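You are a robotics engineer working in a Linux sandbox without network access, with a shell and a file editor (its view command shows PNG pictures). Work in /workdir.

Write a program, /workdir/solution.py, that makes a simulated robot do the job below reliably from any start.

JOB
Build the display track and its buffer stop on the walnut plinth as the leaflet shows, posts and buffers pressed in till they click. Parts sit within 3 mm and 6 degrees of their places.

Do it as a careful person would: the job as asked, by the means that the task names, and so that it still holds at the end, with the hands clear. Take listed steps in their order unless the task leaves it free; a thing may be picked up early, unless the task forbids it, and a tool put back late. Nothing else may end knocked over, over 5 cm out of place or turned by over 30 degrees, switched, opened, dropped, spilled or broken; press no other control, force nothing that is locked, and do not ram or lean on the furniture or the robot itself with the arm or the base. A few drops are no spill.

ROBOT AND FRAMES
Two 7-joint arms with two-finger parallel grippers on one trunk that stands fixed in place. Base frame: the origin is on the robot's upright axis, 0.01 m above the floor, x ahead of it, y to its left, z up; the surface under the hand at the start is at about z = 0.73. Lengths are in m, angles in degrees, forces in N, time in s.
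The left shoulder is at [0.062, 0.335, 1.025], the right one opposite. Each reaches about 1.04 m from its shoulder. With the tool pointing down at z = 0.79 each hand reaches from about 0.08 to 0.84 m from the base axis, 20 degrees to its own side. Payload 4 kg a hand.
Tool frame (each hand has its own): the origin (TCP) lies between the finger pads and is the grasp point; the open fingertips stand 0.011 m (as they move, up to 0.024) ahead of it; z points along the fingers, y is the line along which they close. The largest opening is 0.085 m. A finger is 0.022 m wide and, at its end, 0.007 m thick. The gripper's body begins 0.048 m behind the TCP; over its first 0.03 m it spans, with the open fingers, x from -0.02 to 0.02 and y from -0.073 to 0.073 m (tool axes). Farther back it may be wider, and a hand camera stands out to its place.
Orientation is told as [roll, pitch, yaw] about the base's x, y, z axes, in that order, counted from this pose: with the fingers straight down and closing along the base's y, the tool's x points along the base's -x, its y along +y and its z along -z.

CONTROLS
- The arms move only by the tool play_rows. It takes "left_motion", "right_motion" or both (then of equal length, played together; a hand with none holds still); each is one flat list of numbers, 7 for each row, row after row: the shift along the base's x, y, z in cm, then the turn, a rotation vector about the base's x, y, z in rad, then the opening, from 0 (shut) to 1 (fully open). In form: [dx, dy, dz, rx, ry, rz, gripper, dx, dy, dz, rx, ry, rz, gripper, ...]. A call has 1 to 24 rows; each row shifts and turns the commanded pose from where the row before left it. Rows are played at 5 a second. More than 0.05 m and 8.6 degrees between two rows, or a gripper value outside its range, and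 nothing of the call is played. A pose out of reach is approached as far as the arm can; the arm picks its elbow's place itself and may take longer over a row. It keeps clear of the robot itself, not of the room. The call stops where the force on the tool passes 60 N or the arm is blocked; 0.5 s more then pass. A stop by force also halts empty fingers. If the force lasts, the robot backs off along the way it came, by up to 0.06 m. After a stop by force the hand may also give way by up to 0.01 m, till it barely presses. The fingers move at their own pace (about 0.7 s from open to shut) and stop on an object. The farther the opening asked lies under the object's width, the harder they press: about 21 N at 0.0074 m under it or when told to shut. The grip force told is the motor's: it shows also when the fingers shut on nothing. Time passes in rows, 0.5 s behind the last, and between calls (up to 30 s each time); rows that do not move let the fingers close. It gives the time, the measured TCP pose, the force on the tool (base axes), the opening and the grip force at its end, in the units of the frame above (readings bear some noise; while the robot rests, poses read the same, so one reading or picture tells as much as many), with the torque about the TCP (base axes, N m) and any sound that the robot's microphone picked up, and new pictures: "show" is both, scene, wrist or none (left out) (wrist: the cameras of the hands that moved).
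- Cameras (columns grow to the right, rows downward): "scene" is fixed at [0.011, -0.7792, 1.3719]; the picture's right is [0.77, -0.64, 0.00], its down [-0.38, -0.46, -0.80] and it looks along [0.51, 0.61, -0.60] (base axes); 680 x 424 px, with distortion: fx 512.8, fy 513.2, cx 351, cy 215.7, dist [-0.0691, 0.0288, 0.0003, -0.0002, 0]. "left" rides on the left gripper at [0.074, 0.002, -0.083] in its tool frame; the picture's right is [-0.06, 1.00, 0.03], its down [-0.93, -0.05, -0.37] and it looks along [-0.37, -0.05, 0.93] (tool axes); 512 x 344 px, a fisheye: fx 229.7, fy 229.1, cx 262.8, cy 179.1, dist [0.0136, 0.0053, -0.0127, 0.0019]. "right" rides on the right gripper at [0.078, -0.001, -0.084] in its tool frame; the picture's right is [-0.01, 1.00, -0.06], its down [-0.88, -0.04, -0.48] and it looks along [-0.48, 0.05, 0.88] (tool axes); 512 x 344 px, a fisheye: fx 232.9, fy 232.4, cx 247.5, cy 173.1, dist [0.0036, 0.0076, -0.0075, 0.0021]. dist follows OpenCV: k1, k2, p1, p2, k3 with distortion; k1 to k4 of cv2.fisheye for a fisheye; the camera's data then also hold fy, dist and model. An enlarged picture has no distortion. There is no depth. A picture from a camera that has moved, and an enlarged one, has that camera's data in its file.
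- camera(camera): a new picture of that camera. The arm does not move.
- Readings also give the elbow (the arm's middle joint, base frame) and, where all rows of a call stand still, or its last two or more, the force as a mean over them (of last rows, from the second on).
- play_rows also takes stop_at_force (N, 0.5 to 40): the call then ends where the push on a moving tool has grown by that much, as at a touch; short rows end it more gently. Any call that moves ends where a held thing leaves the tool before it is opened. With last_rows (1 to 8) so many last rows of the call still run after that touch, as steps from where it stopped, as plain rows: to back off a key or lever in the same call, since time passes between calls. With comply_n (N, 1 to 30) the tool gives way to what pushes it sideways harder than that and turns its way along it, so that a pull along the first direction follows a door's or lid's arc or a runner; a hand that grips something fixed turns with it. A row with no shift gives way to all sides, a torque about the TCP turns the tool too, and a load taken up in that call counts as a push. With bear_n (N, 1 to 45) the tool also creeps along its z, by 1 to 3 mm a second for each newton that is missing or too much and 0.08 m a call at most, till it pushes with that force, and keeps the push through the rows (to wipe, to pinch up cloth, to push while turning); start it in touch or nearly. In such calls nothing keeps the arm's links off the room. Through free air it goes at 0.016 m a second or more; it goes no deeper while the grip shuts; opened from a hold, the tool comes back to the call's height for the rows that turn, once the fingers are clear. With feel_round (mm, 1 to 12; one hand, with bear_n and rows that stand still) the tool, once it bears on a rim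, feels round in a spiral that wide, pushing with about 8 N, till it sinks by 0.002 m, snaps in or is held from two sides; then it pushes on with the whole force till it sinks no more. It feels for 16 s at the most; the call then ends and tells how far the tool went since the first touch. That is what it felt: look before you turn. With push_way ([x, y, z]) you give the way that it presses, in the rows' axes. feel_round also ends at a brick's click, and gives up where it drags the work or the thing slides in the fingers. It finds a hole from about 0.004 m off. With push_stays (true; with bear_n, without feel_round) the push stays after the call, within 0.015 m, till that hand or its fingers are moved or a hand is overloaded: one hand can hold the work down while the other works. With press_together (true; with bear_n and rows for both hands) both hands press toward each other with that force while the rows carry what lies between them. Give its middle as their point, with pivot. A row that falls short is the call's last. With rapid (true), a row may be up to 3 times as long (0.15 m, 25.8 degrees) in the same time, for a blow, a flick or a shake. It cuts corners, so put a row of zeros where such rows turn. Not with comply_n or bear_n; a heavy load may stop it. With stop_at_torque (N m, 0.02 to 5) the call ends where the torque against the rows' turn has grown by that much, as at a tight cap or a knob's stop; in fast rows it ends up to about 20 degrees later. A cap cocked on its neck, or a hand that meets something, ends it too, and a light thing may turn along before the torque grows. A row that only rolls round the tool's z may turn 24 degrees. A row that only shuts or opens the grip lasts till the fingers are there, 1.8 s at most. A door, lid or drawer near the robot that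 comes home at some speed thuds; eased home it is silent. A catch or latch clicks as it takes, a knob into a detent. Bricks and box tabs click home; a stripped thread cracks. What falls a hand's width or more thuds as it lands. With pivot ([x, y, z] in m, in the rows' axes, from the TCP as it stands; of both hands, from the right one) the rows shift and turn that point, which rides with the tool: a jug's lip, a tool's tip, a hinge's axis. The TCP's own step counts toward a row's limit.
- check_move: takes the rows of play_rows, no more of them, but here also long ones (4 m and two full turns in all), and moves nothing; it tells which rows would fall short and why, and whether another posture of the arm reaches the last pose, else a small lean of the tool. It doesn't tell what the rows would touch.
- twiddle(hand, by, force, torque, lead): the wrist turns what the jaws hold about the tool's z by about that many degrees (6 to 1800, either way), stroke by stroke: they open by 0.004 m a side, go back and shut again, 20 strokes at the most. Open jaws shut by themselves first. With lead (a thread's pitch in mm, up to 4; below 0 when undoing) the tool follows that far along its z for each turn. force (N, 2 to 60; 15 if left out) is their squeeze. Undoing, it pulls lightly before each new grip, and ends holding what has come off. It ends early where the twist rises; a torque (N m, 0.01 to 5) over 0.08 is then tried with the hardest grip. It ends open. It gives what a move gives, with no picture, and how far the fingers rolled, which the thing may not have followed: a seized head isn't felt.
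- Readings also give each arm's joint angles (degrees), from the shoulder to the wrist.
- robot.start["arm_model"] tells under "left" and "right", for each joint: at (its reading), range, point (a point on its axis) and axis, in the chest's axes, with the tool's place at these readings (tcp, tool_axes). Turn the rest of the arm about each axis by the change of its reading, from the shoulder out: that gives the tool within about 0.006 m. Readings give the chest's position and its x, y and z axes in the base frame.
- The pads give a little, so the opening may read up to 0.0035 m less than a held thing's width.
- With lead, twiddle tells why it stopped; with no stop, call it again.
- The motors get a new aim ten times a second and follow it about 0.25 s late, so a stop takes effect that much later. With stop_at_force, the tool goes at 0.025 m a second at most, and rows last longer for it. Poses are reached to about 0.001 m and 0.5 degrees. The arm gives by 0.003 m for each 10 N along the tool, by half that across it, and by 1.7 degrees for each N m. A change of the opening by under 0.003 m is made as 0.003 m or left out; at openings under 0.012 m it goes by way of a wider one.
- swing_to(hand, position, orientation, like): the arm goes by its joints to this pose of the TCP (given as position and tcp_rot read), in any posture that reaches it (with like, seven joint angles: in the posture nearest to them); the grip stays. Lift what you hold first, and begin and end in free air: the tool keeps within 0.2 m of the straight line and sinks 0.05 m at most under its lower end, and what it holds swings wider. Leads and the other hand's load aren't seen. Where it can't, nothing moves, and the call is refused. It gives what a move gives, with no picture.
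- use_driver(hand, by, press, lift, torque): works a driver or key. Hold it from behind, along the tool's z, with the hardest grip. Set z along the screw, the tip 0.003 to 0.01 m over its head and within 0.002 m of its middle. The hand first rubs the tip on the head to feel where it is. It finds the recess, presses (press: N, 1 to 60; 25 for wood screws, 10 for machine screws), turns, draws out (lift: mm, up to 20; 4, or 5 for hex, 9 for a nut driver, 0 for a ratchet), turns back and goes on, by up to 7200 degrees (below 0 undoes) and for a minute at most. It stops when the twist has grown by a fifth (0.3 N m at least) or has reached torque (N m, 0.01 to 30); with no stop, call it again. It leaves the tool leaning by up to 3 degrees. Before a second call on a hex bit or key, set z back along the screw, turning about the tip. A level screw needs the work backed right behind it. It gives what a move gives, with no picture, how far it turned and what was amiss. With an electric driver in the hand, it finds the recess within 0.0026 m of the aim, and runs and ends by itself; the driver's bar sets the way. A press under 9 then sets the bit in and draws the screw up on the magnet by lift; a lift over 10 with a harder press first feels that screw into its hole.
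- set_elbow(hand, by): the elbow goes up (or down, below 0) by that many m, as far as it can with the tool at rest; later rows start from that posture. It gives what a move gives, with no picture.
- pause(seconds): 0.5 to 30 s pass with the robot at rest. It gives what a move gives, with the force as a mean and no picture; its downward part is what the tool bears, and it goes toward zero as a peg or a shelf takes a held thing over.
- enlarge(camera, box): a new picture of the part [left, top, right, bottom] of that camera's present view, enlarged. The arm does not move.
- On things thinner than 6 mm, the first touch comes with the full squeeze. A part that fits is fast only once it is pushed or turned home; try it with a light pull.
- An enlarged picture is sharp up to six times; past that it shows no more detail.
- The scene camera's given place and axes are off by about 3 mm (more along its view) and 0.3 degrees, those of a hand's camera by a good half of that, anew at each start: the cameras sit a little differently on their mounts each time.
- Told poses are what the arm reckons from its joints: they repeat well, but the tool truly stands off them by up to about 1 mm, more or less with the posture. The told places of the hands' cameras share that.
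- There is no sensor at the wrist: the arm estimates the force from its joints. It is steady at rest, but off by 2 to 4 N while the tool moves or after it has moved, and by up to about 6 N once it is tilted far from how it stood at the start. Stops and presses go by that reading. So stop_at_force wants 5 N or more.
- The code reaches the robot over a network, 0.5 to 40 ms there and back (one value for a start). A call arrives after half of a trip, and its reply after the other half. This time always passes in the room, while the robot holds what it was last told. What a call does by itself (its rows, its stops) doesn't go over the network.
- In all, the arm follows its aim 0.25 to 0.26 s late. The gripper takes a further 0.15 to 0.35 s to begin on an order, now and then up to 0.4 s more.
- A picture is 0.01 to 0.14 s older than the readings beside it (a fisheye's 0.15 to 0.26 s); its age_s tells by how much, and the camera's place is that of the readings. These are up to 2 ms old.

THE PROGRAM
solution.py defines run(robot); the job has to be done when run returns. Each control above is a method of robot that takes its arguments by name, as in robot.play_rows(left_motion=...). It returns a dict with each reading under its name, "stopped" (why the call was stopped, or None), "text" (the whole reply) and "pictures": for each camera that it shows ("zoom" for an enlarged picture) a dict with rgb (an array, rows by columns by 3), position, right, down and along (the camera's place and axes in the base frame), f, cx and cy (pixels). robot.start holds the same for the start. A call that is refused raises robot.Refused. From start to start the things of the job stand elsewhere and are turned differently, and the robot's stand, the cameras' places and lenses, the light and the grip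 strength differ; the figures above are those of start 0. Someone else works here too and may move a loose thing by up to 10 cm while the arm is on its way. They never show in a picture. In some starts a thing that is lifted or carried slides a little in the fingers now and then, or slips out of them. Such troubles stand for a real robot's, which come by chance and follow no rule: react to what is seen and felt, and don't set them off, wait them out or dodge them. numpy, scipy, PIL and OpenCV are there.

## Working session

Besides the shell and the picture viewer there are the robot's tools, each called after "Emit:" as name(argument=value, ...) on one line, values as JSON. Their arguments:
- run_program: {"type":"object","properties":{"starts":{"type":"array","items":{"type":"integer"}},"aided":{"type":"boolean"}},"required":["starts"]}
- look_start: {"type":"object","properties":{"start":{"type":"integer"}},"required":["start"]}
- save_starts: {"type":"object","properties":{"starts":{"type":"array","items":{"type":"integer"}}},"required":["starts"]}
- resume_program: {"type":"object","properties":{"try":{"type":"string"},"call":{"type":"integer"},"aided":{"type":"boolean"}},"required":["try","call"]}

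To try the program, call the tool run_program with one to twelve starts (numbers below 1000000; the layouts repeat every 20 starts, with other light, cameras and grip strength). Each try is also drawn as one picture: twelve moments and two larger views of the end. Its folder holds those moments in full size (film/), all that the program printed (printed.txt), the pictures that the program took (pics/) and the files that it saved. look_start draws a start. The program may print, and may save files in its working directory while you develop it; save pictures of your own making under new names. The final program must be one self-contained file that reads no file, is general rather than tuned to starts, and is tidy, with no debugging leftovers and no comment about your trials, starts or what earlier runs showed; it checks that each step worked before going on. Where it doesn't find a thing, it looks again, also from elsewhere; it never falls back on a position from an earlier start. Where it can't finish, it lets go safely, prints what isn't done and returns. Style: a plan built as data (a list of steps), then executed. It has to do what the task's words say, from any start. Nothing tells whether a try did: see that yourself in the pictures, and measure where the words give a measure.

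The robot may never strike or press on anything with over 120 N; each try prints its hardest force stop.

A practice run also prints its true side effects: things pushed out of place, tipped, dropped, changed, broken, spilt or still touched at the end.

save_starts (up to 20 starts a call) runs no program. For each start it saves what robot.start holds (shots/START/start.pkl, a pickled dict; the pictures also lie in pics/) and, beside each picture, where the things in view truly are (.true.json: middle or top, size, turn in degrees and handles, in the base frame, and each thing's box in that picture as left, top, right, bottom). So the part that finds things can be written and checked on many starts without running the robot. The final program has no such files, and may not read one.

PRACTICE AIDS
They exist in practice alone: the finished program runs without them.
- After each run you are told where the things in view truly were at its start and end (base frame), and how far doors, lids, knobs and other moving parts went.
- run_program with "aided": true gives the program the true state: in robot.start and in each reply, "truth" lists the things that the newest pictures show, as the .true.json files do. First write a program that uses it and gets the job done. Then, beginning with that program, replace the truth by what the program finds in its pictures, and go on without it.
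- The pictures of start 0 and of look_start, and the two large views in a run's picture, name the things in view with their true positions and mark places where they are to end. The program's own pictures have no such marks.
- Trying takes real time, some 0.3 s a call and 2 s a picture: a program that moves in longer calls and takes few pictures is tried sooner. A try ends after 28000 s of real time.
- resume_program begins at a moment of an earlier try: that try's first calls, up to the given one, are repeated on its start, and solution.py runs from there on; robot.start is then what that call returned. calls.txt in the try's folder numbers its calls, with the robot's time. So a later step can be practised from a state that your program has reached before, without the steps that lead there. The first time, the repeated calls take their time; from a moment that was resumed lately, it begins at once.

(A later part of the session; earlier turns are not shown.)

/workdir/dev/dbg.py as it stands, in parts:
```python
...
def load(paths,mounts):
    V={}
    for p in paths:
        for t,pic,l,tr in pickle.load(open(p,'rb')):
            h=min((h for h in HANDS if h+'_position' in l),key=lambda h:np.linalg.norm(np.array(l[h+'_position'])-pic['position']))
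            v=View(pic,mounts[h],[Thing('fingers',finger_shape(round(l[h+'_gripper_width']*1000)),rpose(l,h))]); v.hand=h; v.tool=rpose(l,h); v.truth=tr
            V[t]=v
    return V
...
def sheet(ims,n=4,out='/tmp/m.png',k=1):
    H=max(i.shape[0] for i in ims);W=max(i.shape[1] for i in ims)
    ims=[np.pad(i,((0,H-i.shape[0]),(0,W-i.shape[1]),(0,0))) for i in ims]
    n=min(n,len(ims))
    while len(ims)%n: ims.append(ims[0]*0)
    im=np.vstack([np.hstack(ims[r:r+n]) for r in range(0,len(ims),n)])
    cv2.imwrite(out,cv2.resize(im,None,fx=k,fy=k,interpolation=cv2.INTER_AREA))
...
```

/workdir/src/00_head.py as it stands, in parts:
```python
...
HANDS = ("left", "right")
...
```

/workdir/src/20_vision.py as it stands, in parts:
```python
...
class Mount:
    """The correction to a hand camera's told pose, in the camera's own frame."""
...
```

Emit:
run_program(starts=[0,2,4,6,7,10,14,16,17], aided=true)

```text
start 0: the program ran to its end; ended at 51 s after 41 calls; force stops 0; side effects: none; picture: runs/007_start0/film.png
truly, at the start (base frame, m): walnut track plinth middle [0.501, -0.116, 0.741], turned -98.0 degrees; oak sleeper middle [0.406, 0.111, 0.738], turned -100.0 degrees; oak sleeper middle [0.481, 0.221, 0.738], turned -37.0 degrees; oak sleeper middle [0.532, 0.307, 0.738], turned 94.0 degrees; oak sleeper middle [0.369, 0.214, 0.738], turned 47.0 degrees; oak sleeper middle [0.399, 0.286, 0.738], turned 75.0 degrees; oak sleeper middle [0.722, 0.139, 0.738], turned 98.0 degrees; black rail middle [0.365, -0.056, 0.746], turned -98.0 degrees; black rail middle [0.404, -0.067, 0.746], turned -98.0 degrees; red stop beam middle [0.385, -0.458, 0.737], turned -43.0 degrees; brass stop lantern middle [0.708, -0.364, 0.75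], turned -35.0 degrees; buffer stop post middle [0.49, -0.368, 0.777], turned 78.0 degrees; buffer stop post middle [0.548, -0.38, 0.777], turned 78.0 degrees; black buffer middle [0.443, -0.328, 0.739], turned 60.0 degrees; black buffer middle [0.334, -0.277, 0.739], turned -116.0 degrees; buffer parts holder middle [0.513, -0.403, 0.738], turned -102.0 degrees
truly, at the end (base frame, m): walnut track plinth middle [0.501, -0.116, 0.741], turned -98.0 degrees; oak sleeper middle [0.406, 0.111, 0.738], turned -100.0 degrees; oak sleeper middle [0.481, 0.221, 0.738], turned -37.0 degrees; oak sleeper middle [0.532, 0.307, 0.738], turned 94.0 degrees; oak sleeper middle [0.369, 0.214, 0.738], turned 47.0 degrees; oak sleeper middle [0.399, 0.286, 0.738], turned 75.0 degrees; oak sleeper middle [0.722, 0.139, 0.738], turned 98.0 degrees; black rail middle [0.365, -0.056, 0.746], turned -98.0 degrees; black rail middle [0.404, -0.067, 0.746], turned -98.0 degrees; red stop beam middle [0.385, -0.458, 0.737], turned -43.0 degrees; brass stop lantern middle [0.708, -0.364, 0.75], turned -35.0 degrees; buffer stop post middle [0.49, -0.368, 0.777], turned 78.0 degrees; buffer stop post middle [0.548, -0.38, 0.777], turned 78.0 degrees; black buffer middle [0.443, -0.328, 0.739], turned 60.0 degrees; black buffer middle [0.334, -0.277, 0.739], turned -116.0 degrees; black pin cap middle [0.442, 0.402, 0.737], turned -113.0 degrees

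start 2: the program ran to its end; ended at 65 s after 41 calls; force stops 0; side effects: none; picture: runs/007_start2/film.png
truly, at the start (base frame, m): walnut track plinth middle [0.598, 0.121, 0.759], turned -79.0 degrees; oak sleeper middle [0.529, 0.376, 0.757], turned -156.0 degrees; oak sleeper middle [0.528, -0.151, 0.757], turned -143.0 degrees; oak sleeper middle [0.424, 0.377, 0.757], turned -89.0 degrees; oak sleeper middle [0.39, 0.466, 0.757], turned -79.0 degrees; oak sleeper middle [0.519, 0.497, 0.757], turned 113.0 degrees; oak sleeper middle [0.712, 0.378, 0.757], turned -76.0 degrees; black rail middle [0.445, 0.049, 0.764], turned -70.0 degrees; black rail middle [0.482, 0.063, 0.764], turned -70.0 degrees; red stop beam middle [0.68, 0.456, 0.756], turned 6.0 degrees; brass stop lantern middle [0.848, -0.12, 0.768], turned -137.0 degrees; buffer stop post middle [0.646, -0.194, 0.795], turned 109.0 degrees; buffer stop post middle [0.701, -0.175, 0.795], turned 109.0 degrees; black buffer middle [0.604, -0.264, 0.757], turned -17.0 degrees; black buffer middle [0.544, -0.255, 0.757], turned 67.0 degrees; grooved rail holder middle [0.463, 0.056, 0.755], turned -70.0 degrees
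truly, at the end (base frame, m): walnut track plinth middle [0.598, 0.121, 0.759], turned -79.0 degrees; oak sleeper middle [0.529, 0.376, 0.757], turned -156.0 degrees; oak sleeper middle [0.528, -0.151, 0.757], turned -143.0 degrees; oak sleeper middle [0.424, 0.377, 0.757], turned -89.0 degrees; oak sleeper middle [0.39, 0.466, 0.757], turned -79.0 degrees; oak sleeper middle [0.519, 0.497, 0.757], turned 113.0 degrees; oak sleeper middle [0.712, 0.378, 0.757], turned -76.0 degrees; black rail middle [0.445, 0.049, 0.764], turned -70.0 degrees; black rail middle [0.482, 0.063, 0.764], turned -70.0 degrees; red stop beam middle [0.68, 0.456, 0.756], turned 6.0 degrees; brass stop lantern middle [0.848, -0.12, 0.768], turned -137.0 degrees; buffer stop post middle [0.646, -0.194, 0.795], turned 109.0 degrees; buffer stop post middle [0.701, -0.175, 0.795], turned 109.0 degrees; black buffer middle [0.604, -0.264, 0.757], turned -17.0 degrees; black buffer middle [0.544, -0.255, 0.757], turned 67.0 degrees; black pin cap middle [0.382, 0.565, 0.756], turned -65.0 degrees

start 4: the program ran to its end; ended at 50 s after 42 calls; force stops 0; side effects: none; picture: runs/007_start4/film.png
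truly, at the start (base frame, m): walnut track plinth middle [0.65, -0.141, 0.754], turned -97.0 degrees; oak sleeper middle [0.581, 0.145, 0.752], turned 83.0 degrees; oak sleeper middle [0.586, 0.1, 0.752], turned 90.0 degrees; oak sleeper middle [0.674, 0.223, 0.752], turned 59.0 degrees; oak sleeper middle [0.721, 0.104, 0.752], turned -117.0 degrees; oak sleeper middle [0.802, 0.211, 0.752], turned 124.0 degrees; oak sleeper middle [0.693, 0.346, 0.752], turned -101.0 degrees; black rail middle [0.505, -0.057, 0.759], turned -103.0 degrees; black rail middle [0.543, -0.065, 0.759], turned -103.0 degrees; red stop beam middle [0.424, -0.423, 0.751], turned -89.0 degrees; brass stop lantern middle [0.822, -0.407, 0.763], turned 61.0 degrees; buffer stop post middle [0.532, -0.392, 0.789], turned 66.0 degrees; buffer stop post middle [0.584, -0.415, 0.789], turned 66.0 degrees; black buffer middle [0.764, -0.513, 0.752], turned -127.0 degrees; black buffer middle [0.666, -0.351, 0.752], turned -141.0 degrees; buffer parts holder middle [0.547, -0.429, 0.752], turned -114.0 degrees
truly, at the end (base frame, m): walnut track plinth middle [0.65, -0.141, 0.754], turned -97.0 degrees; oak sleeper middle [0.581, 0.145, 0.752], turned 83.0 degrees; oak sleeper middle [0.586, 0.1, 0.752], turned 90.0 degrees; oak sleeper middle [0.674, 0.223, 0.752], turned 59.0 degrees; oak sleeper middle [0.721, 0.104, 0.752], turned -117.0 degrees; oak sleeper middle [0.802, 0.211, 0.752], turned 124.0 degrees; oak sleeper middle [0.693, 0.346, 0.752], turned -101.0 degrees; black rail middle [0.505, -0.057, 0.759], turned -103.0 degrees; black rail middle [0.543, -0.065, 0.759], turned -103.0 degrees; red stop beam middle [0.424, -0.423, 0.751], turned -89.0 degrees; brass stop lantern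 middle [0.822, -0.407, 0.763], turned 61.0 degrees; buffer stop post middle [0.532, -0.392, 0.789], turned 66.0 degrees; buffer stop post middle [0.584, -0.415, 0.789], turned 66.0 degrees; black buffer middle [0.764, -0.513, 0.752], turned -127.0 degrees; black buffer middle [0.666, -0.351, 0.752], turned -141.0 degrees; buffer parts holder middle [0.547, -0.429, 0.752], turned -114.0 degrees

start 6: the program ran to its end; ended at 50 s after 40 calls; force stops 0; side effects: none; picture: runs/007_start6/film.png
truly, at the start (base frame, m): walnut track plinth middle [0.526, 0.06, 0.754], turned -86.0 degrees; oak sleeper middle [0.405, 0.326, 0.752], turned -87.0 degrees; oak sleeper middle [0.446, 0.259, 0.752], turned 77.0 degrees; oak sleeper middle [0.343, 0.422, 0.752], turned -178.0 degrees; oak sleeper middle [0.486, 0.537, 0.752], turned -75.0 degrees; oak sleeper middle [0.653, 0.383, 0.752], turned -81.0 degrees; oak sleeper middle [0.541, 0.403, 0.752], turned 19.0 degrees; black rail middle [0.309, 0.098, 0.753], turned 94.0 degrees; black rail middle [0.404, 0.085, 0.758], turned -76.0 degrees; red stop beam middle [0.386, -0.174, 0.751], turned -111.0 degrees; brass stop lantern middle [0.382, -0.074, 0.762], turned 97.0 degrees; buffer stop post middle [0.61, -0.189, 0.786], turned 67.0 degrees; buffer stop post middle [0.658, -0.209, 0.786], turned 67.0 degrees; black buffer middle [0.474, -0.229, 0.752], turned -11.0 degrees; black buffer middle [0.45, -0.308, 0.752], turned -162.0 degrees; grooved rail holder middle [0.387, 0.08, 0.75], turned -76.0 degrees
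truly, at the end (base frame, m): walnut track plinth middle [0.526, 0.06, 0.754], turned -86.0 degrees; oak sleeper middle [0.405, 0.326, 0.752], turned -87.0 degrees; oak sleeper middle [0.446, 0.259, 0.752], turned 77.0 degrees; oak sleeper middle [0.343, 0.422, 0.752], turned -178.0 degrees; oak sleeper middle [0.486, 0.537, 0.752], turned -75.0 degrees; oak sleeper middle [0.653, 0.383, 0.752], turned -81.0 degrees; oak sleeper middle [0.541, 0.403, 0.752], turned 19.0 degrees; black rail middle [0.309, 0.098, 0.753], turned 94.0 degrees; black rail middle [0.404, 0.085, 0.758], turned -76.0 degrees; red stop beam middle [0.386, -0.174, 0.751], turned -111.0 degrees; brass stop lantern middle [0.382, -0.074, 0.762], turned 97.0 degrees; buffer stop post middle [0.61, -0.189, 0.786], turned 67.0 degrees; buffer stop post middle [0.658, -0.209, 0.786], turned 67.0 degrees; black buffer middle [0.474, -0.229, 0.752], turned -11.0 degrees; black buffer middle [0.45, -0.308, 0.752], turned -162.0 degrees; black pin cap middle [0.298, 0.655, 0.752], turned -28.0 degrees

start 7: the program ran to its end; ended at 50 s after 40 calls; force stops 0; side effects: none; picture: runs/007_start7/film.png
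truly, at the start (base frame, m): walnut track plinth middle [0.581, 0.1, 0.749], turned -89.0 degrees; oak sleeper middle [0.507, 0.563, 0.747], turned 53.0 degrees; oak sleeper middle [0.448, 0.332, 0.747], turned -79.0 degrees; oak sleeper middle [0.541, 0.413, 0.747], turned -92.0 degrees; oak sleeper middle [0.597, 0.345, 0.747], turned -68.0 degrees; oak sleeper middle [0.712, 0.508, 0.747], turned -166.0 degrees; oak sleeper middle [0.432, 0.403, 0.747], turned 141.0 degrees; black rail middle [0.436, 0.055, 0.754], turned -86.0 degrees; black rail middle [0.476, 0.058, 0.754], turned -86.0 degrees; red stop beam middle [0.632, -0.319, 0.746], turned -1.0 degrees; brass stop lantern middle [0.512, -0.13, 0.758], turned -164.0 degrees; buffer stop post middle [0.622, -0.173, 0.785], turned 103.0 degrees; buffer stop post middle [0.679, -0.16, 0.785], turned 103.0 degrees; black buffer middle [0.727, -0.113, 0.747], turned 148.0 degrees; black buffer middle [0.605, -0.091, 0.747], turned 94.0 degrees; grooved rail holder middle [0.456, 0.057, 0.745], turned -86.0 degrees
truly, at the end (base frame, m): walnut track plinth middle [0.581, 0.1, 0.749], turned -89.0 degrees; oak sleeper middle [0.507, 0.563, 0.747], turned 53.0 degrees; oak sleeper middle [0.448, 0.332, 0.747], turned -79.0 degrees; oak sleeper middle [0.541, 0.413, 0.747], turned -92.0 degrees; oak sleeper middle [0.597, 0.345, 0.747], turned -68.0 degrees; oak sleeper middle [0.712, 0.508, 0.747], turned -166.0 degrees; oak sleeper middle [0.432, 0.403, 0.747], turned 141.0 degrees; black rail middle [0.436, 0.055, 0.754], turned -86.0 degrees; black rail middle [0.476, 0.058, 0.754], turned -86.0 degrees; red stop beam middle [0.632, -0.319, 0.746], turned -1.0 degrees; brass stop lantern middle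 [0.512, -0.13, 0.758], turned -164.0 degrees; buffer stop post middle [0.622, -0.173, 0.785], turned 103.0 degrees; buffer stop post middle [0.679, -0.16, 0.785], turned 103.0 degrees; black buffer middle [0.727, -0.113, 0.747], turned 148.0 degrees; black buffer middle [0.605, -0.091, 0.747], turned 94.0 degrees; black pin cap middle [0.355, 0.578, 0.746], turned -81.0 degrees

start 10: the program ran to its end; ended at 67 s after 41 calls; force stops 0; side effects: none; picture: runs/007_start10/film.png
truly, at the start (base frame, m): walnut track plinth middle [0.597, 0.127, 0.758], turned 102.0 degrees; oak sleeper middle [0.495, 0.456, 0.756], turned -103.0 degrees; oak sleeper middle [0.535, -0.285, 0.756], turned 176.0 degrees; oak sleeper middle [0.474, 0.4, 0.756], turned -78.0 degrees; oak sleeper middle [0.759, 0.37, 0.756], turned -100.0 degrees; oak sleeper middle [0.603, 0.378, 0.756], turned -79.0 degrees; oak sleeper middle [0.459, 0.341, 0.756], turned -99.0 degrees; black rail middle [0.453, 0.041, 0.763], turned -85.0 degrees; black rail middle [0.49, 0.044, 0.763], turned -85.0 degrees; red stop beam middle [0.636, 0.477, 0.755], turned -46.0 degrees; brass stop lantern middle [0.566, -0.093, 0.766], turned 125.0 degrees; buffer stop post middle [0.638, -0.18, 0.791], turned 83.0 degrees; buffer stop post middle [0.691, -0.187, 0.791], turned 83.0 degrees; black buffer middle [0.591, -0.182, 0.756], turned -111.0 degrees; black buffer middle [0.774, -0.301, 0.756], turned 75.0 degrees; black pin cap middle [0.426, 0.567, 0.756], turned -119.0 degrees
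truly, at the end (base frame, m): walnut track plinth middle [0.597, 0.127, 0.758], turned 102.0 degrees; oak sleeper middle [0.495, 0.456, 0.756], turned -103.0 degrees; oak sleeper middle [0.535, -0.285, 0.756], turned 176.0 degrees; oak sleeper middle [0.474, 0.4, 0.756], turned -78.0 degrees; oak sleeper middle [0.759, 0.37, 0.756], turned -100.0 degrees; oak sleeper middle [0.603, 0.378, 0.756], turned -79.0 degrees; oak sleeper middle [0.459, 0.341, 0.756], turned -99.0 degrees; black rail middle [0.453, 0.041, 0.763], turned -85.0 degrees; black rail middle [0.49, 0.044, 0.763], turned -85.0 degrees; red stop beam middle [0.636, 0.477, 0.755], turned -46.0 degrees; brass stop lantern middle [0.566, -0.093, 0.766], turned 125.0 degrees; buffer stop post middle [0.638, -0.18, 0.791], turned 83.0 degrees; buffer stop post middle [0.691, -0.187, 0.791], turned 83.0 degrees; black buffer middle [0.591, -0.182, 0.756], turned -111.0 degrees; black buffer middle [0.774, -0.301, 0.756], turned 75.0 degrees; black pin cap middle [0.365, 0.624, 0.756], turned -131.0 degrees

start 14: the program ran to its end; ended at 52 s after 41 calls; force stops 0; side effects: none; picture: runs/007_start14/film.png
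truly, at the start (base frame, m): walnut track plinth middle [0.467, -0.099, 0.747], turned -104.0 degrees; oak sleeper middle [0.465, 0.347, 0.745], turned -35.0 degrees; oak sleeper middle [0.395, 0.195, 0.745], turned 22.0 degrees; oak sleeper middle [0.498, 0.238, 0.745], turned -176.0 degrees; oak sleeper middle [0.521, 0.147, 0.745], turned -80.0 degrees; oak sleeper middle [0.596, 0.27, 0.745], turned -109.0 degrees; oak sleeper middle [0.58, 0.319, 0.745], turned -98.0 degrees; black rail middle [0.295, -0.046, 0.746], turned -100.0 degrees; black rail middle [0.365, -0.08, 0.752], turned -98.0 degrees; red stop beam middle [0.335, -0.389, 0.744], turned -48.0 degrees; brass stop lantern middle [0.587, -0.315, 0.755], turned -121.0 degrees; buffer stop post middle [0.471, -0.338, 0.781], turned 74.0 degrees; buffer stop post middle [0.523, -0.353, 0.781], turned 74.0 degrees; black buffer middle [0.593, -0.363, 0.745], turned -149.0 degrees; black buffer middle [0.454, -0.472, 0.745], turned -68.0 degrees; buffer parts holder middle [0.49, -0.372, 0.745], turned -106.0 degrees
truly, at the end (base frame, m): walnut track plinth middle [0.467, -0.099, 0.747], turned -104.0 degrees; oak sleeper middle [0.465, 0.347, 0.745], turned -35.0 degrees; oak sleeper middle [0.395, 0.195, 0.745], turned 22.0 degrees; oak sleeper middle [0.498, 0.238, 0.745], turned -176.0 degrees; oak sleeper middle [0.521, 0.147, 0.745], turned -80.0 degrees; oak sleeper middle [0.596, 0.27, 0.745], turned -109.0 degrees; oak sleeper middle [0.58, 0.319, 0.745], turned -98.0 degrees; black rail middle [0.295, -0.046, 0.746], turned -100.0 degrees; black rail middle [0.365, -0.08, 0.752], turned -98.0 degrees; red stop beam middle [0.335, -0.389, 0.744], turned -48.0 degrees; buffer stop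 post middle [0.471, -0.338, 0.781], turned 74.0 degrees; buffer stop post middle [0.523, -0.353, 0.781], turned 74.0 degrees; black buffer middle [0.593, -0.363, 0.745], turned -149.0 degrees; black buffer middle [0.454, -0.472, 0.745], turned -68.0 degrees; black pin cap middle [0.5, 0.444, 0.745], turned -142.0 degrees; buffer parts holder middle [0.49, -0.372, 0.745], turned -106.0 degrees

start 16: the program ran to its end; ended at 50 s after 42 calls; force stops 0; side effects: none; picture: runs/007_start16/film.png
truly, at the start (base frame, m): walnut track plinth middle [0.625, 0.082, 0.75], turned -76.0 degrees; oak sleeper middle [0.455, 0.174, 0.748], turned 180.0 degrees; oak sleeper middle [0.437, 0.315, 0.748], turned -88.0 degrees; oak sleeper middle [0.424, 0.395, 0.748], turned 85.0 degrees; oak sleeper middle [0.549, 0.263, 0.748], turned 104.0 degrees; oak sleeper middle [0.537, 0.461, 0.748], turned 138.0 degrees; oak sleeper middle [0.648, 0.355, 0.748], turned 83.0 degrees; black rail middle [0.474, -0.034, 0.755], turned -68.0 degrees; black rail middle [0.507, -0.02, 0.755], turned -68.0 degrees; red stop beam middle [0.572, -0.357, 0.747], turned 48.0 degrees; brass stop lantern middle [0.609, -0.226, 0.758], turned 172.0 degrees; buffer stop post middle [0.69, -0.265, 0.783], turned 108.0 degrees; buffer stop post middle [0.741, -0.248, 0.783], turned 108.0 degrees; black buffer middle [0.564, -0.181, 0.748], turned -29.0 degrees; black buffer middle [0.563, -0.265, 0.748], turned 87.0 degrees; grooved rail holder middle [0.491, -0.027, 0.747], turned -68.0 degrees
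truly, at the end (base frame, m): walnut track plinth middle [0.625, 0.082, 0.75], turned -76.0 degrees; oak sleeper middle [0.455, 0.174, 0.748], turned 180.0 degrees; oak sleeper middle [0.437, 0.315, 0.748], turned -88.0 degrees; oak sleeper middle [0.424, 0.395, 0.748], turned 85.0 degrees; oak sleeper middle [0.549, 0.263, 0.748], turned 104.0 degrees; oak sleeper middle [0.537, 0.461, 0.748], turned 138.0 degrees; oak sleeper middle [0.648, 0.355, 0.748], turned 83.0 degrees; black rail middle [0.474, -0.034, 0.755], turned -68.0 degrees; black rail middle [0.507, -0.02, 0.755], turned -68.0 degrees; red stop beam middle [0.572, -0.357, 0.747], turned 48.0 degrees; brass stop lantern middle [0.609, -0.226, 0.758], turned 172.0 degrees; buffer stop post middle [0.69, -0.265, 0.783], turned 108.0 degrees; buffer stop post middle [0.741, -0.248, 0.783], turned 108.0 degrees; black buffer middle [0.564, -0.181, 0.748], turned -29.0 degrees; black buffer middle [0.563, -0.265, 0.748], turned 87.0 degrees; black pin cap middle [0.356, 0.515, 0.748], turned -72.0 degrees

start 17: the program ran to its end; ended at 64 s after 41 calls; force stops 0; side effects: none; picture: runs/007_start17/film.png
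truly, at the start (base frame, m): walnut track plinth middle [0.563, 0.113, 0.752], turned -76.0 degrees; oak sleeper middle [0.631, 0.367, 0.75], turned 85.0 degrees; oak sleeper middle [0.402, 0.36, 0.75], turned 99.0 degrees; oak sleeper middle [0.495, -0.133, 0.75], turned -155.0 degrees; oak sleeper middle [0.513, 0.414, 0.75], turned -178.0 degrees; oak sleeper middle [0.51, 0.314, 0.75], turned -82.0 degrees; oak sleeper middle [0.63, 0.538, 0.75], turned -9.0 degrees; black rail middle [0.432, 0.05, 0.756], turned -76.0 degrees; black rail middle [0.466, 0.059, 0.756], turned -76.0 degrees; red stop beam middle [0.41, 0.462, 0.749], turned 86.0 degrees; brass stop lantern middle [0.82, -0.099, 0.76], turned -66.0 degrees; buffer stop post middle [0.671, -0.154, 0.784], turned 84.0 degrees; buffer stop post middle [0.723, -0.16, 0.784], turned 84.0 degrees; black buffer middle [0.469, -0.183, 0.75], turned -88.0 degrees; black buffer middle [0.832, -0.149, 0.75], turned 83.0 degrees; buffer parts holder middle [0.694, -0.183, 0.75], turned -96.0 degrees
truly, at the end (base frame, m): walnut track plinth middle [0.563, 0.113, 0.752], turned -76.0 degrees; oak sleeper middle [0.631, 0.367, 0.75], turned 85.0 degrees; oak sleeper middle [0.402, 0.36, 0.75], turned 99.0 degrees; oak sleeper middle [0.495, -0.133, 0.75], turned -155.0 degrees; oak sleeper middle [0.513, 0.414, 0.75], turned -178.0 degrees; oak sleeper middle [0.51, 0.314, 0.75], turned -82.0 degrees; oak sleeper middle [0.63, 0.538, 0.75], turned -9.0 degrees; black rail middle [0.432, 0.05, 0.756], turned -76.0 degrees; black rail middle [0.466, 0.059, 0.756], turned -76.0 degrees; red stop beam middle [0.41, 0.462, 0.749], turned 86.0 degrees; brass stop lantern middle [0.82, -0.099, 0.76], turned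 -66.0 degrees; buffer stop post middle [0.671, -0.154, 0.784], turned 84.0 degrees; buffer stop post middle [0.723, -0.16, 0.784], turned 84.0 degrees; black buffer middle [0.469, -0.183, 0.75], turned -88.0 degrees; black buffer middle [0.832, -0.149, 0.75], turned 83.0 degrees; black pin cap middle [0.302, 0.629, 0.75], turned -135.0 degrees
```

```bash
cd /workdir; cat > /tmp/a.py <<'E'
exec(open('dev/dbg.py').read())
ims=[]
for r in ('006_start25','007_start2','007_start7'):
    V=load([f'runs/{r}/log.pkl'],{h:Mount() for h in HANDS})
    ims+=[V[t].picture['rgb'][:,:,::-1] for t in ('left_first','left_s0','left_s1','left_s2','right_first','right_s0','right_s1','right_s2')]
sheet(ims,4,k=.9)
E
python3 /tmp/a.py
```

```text
(no output)
```

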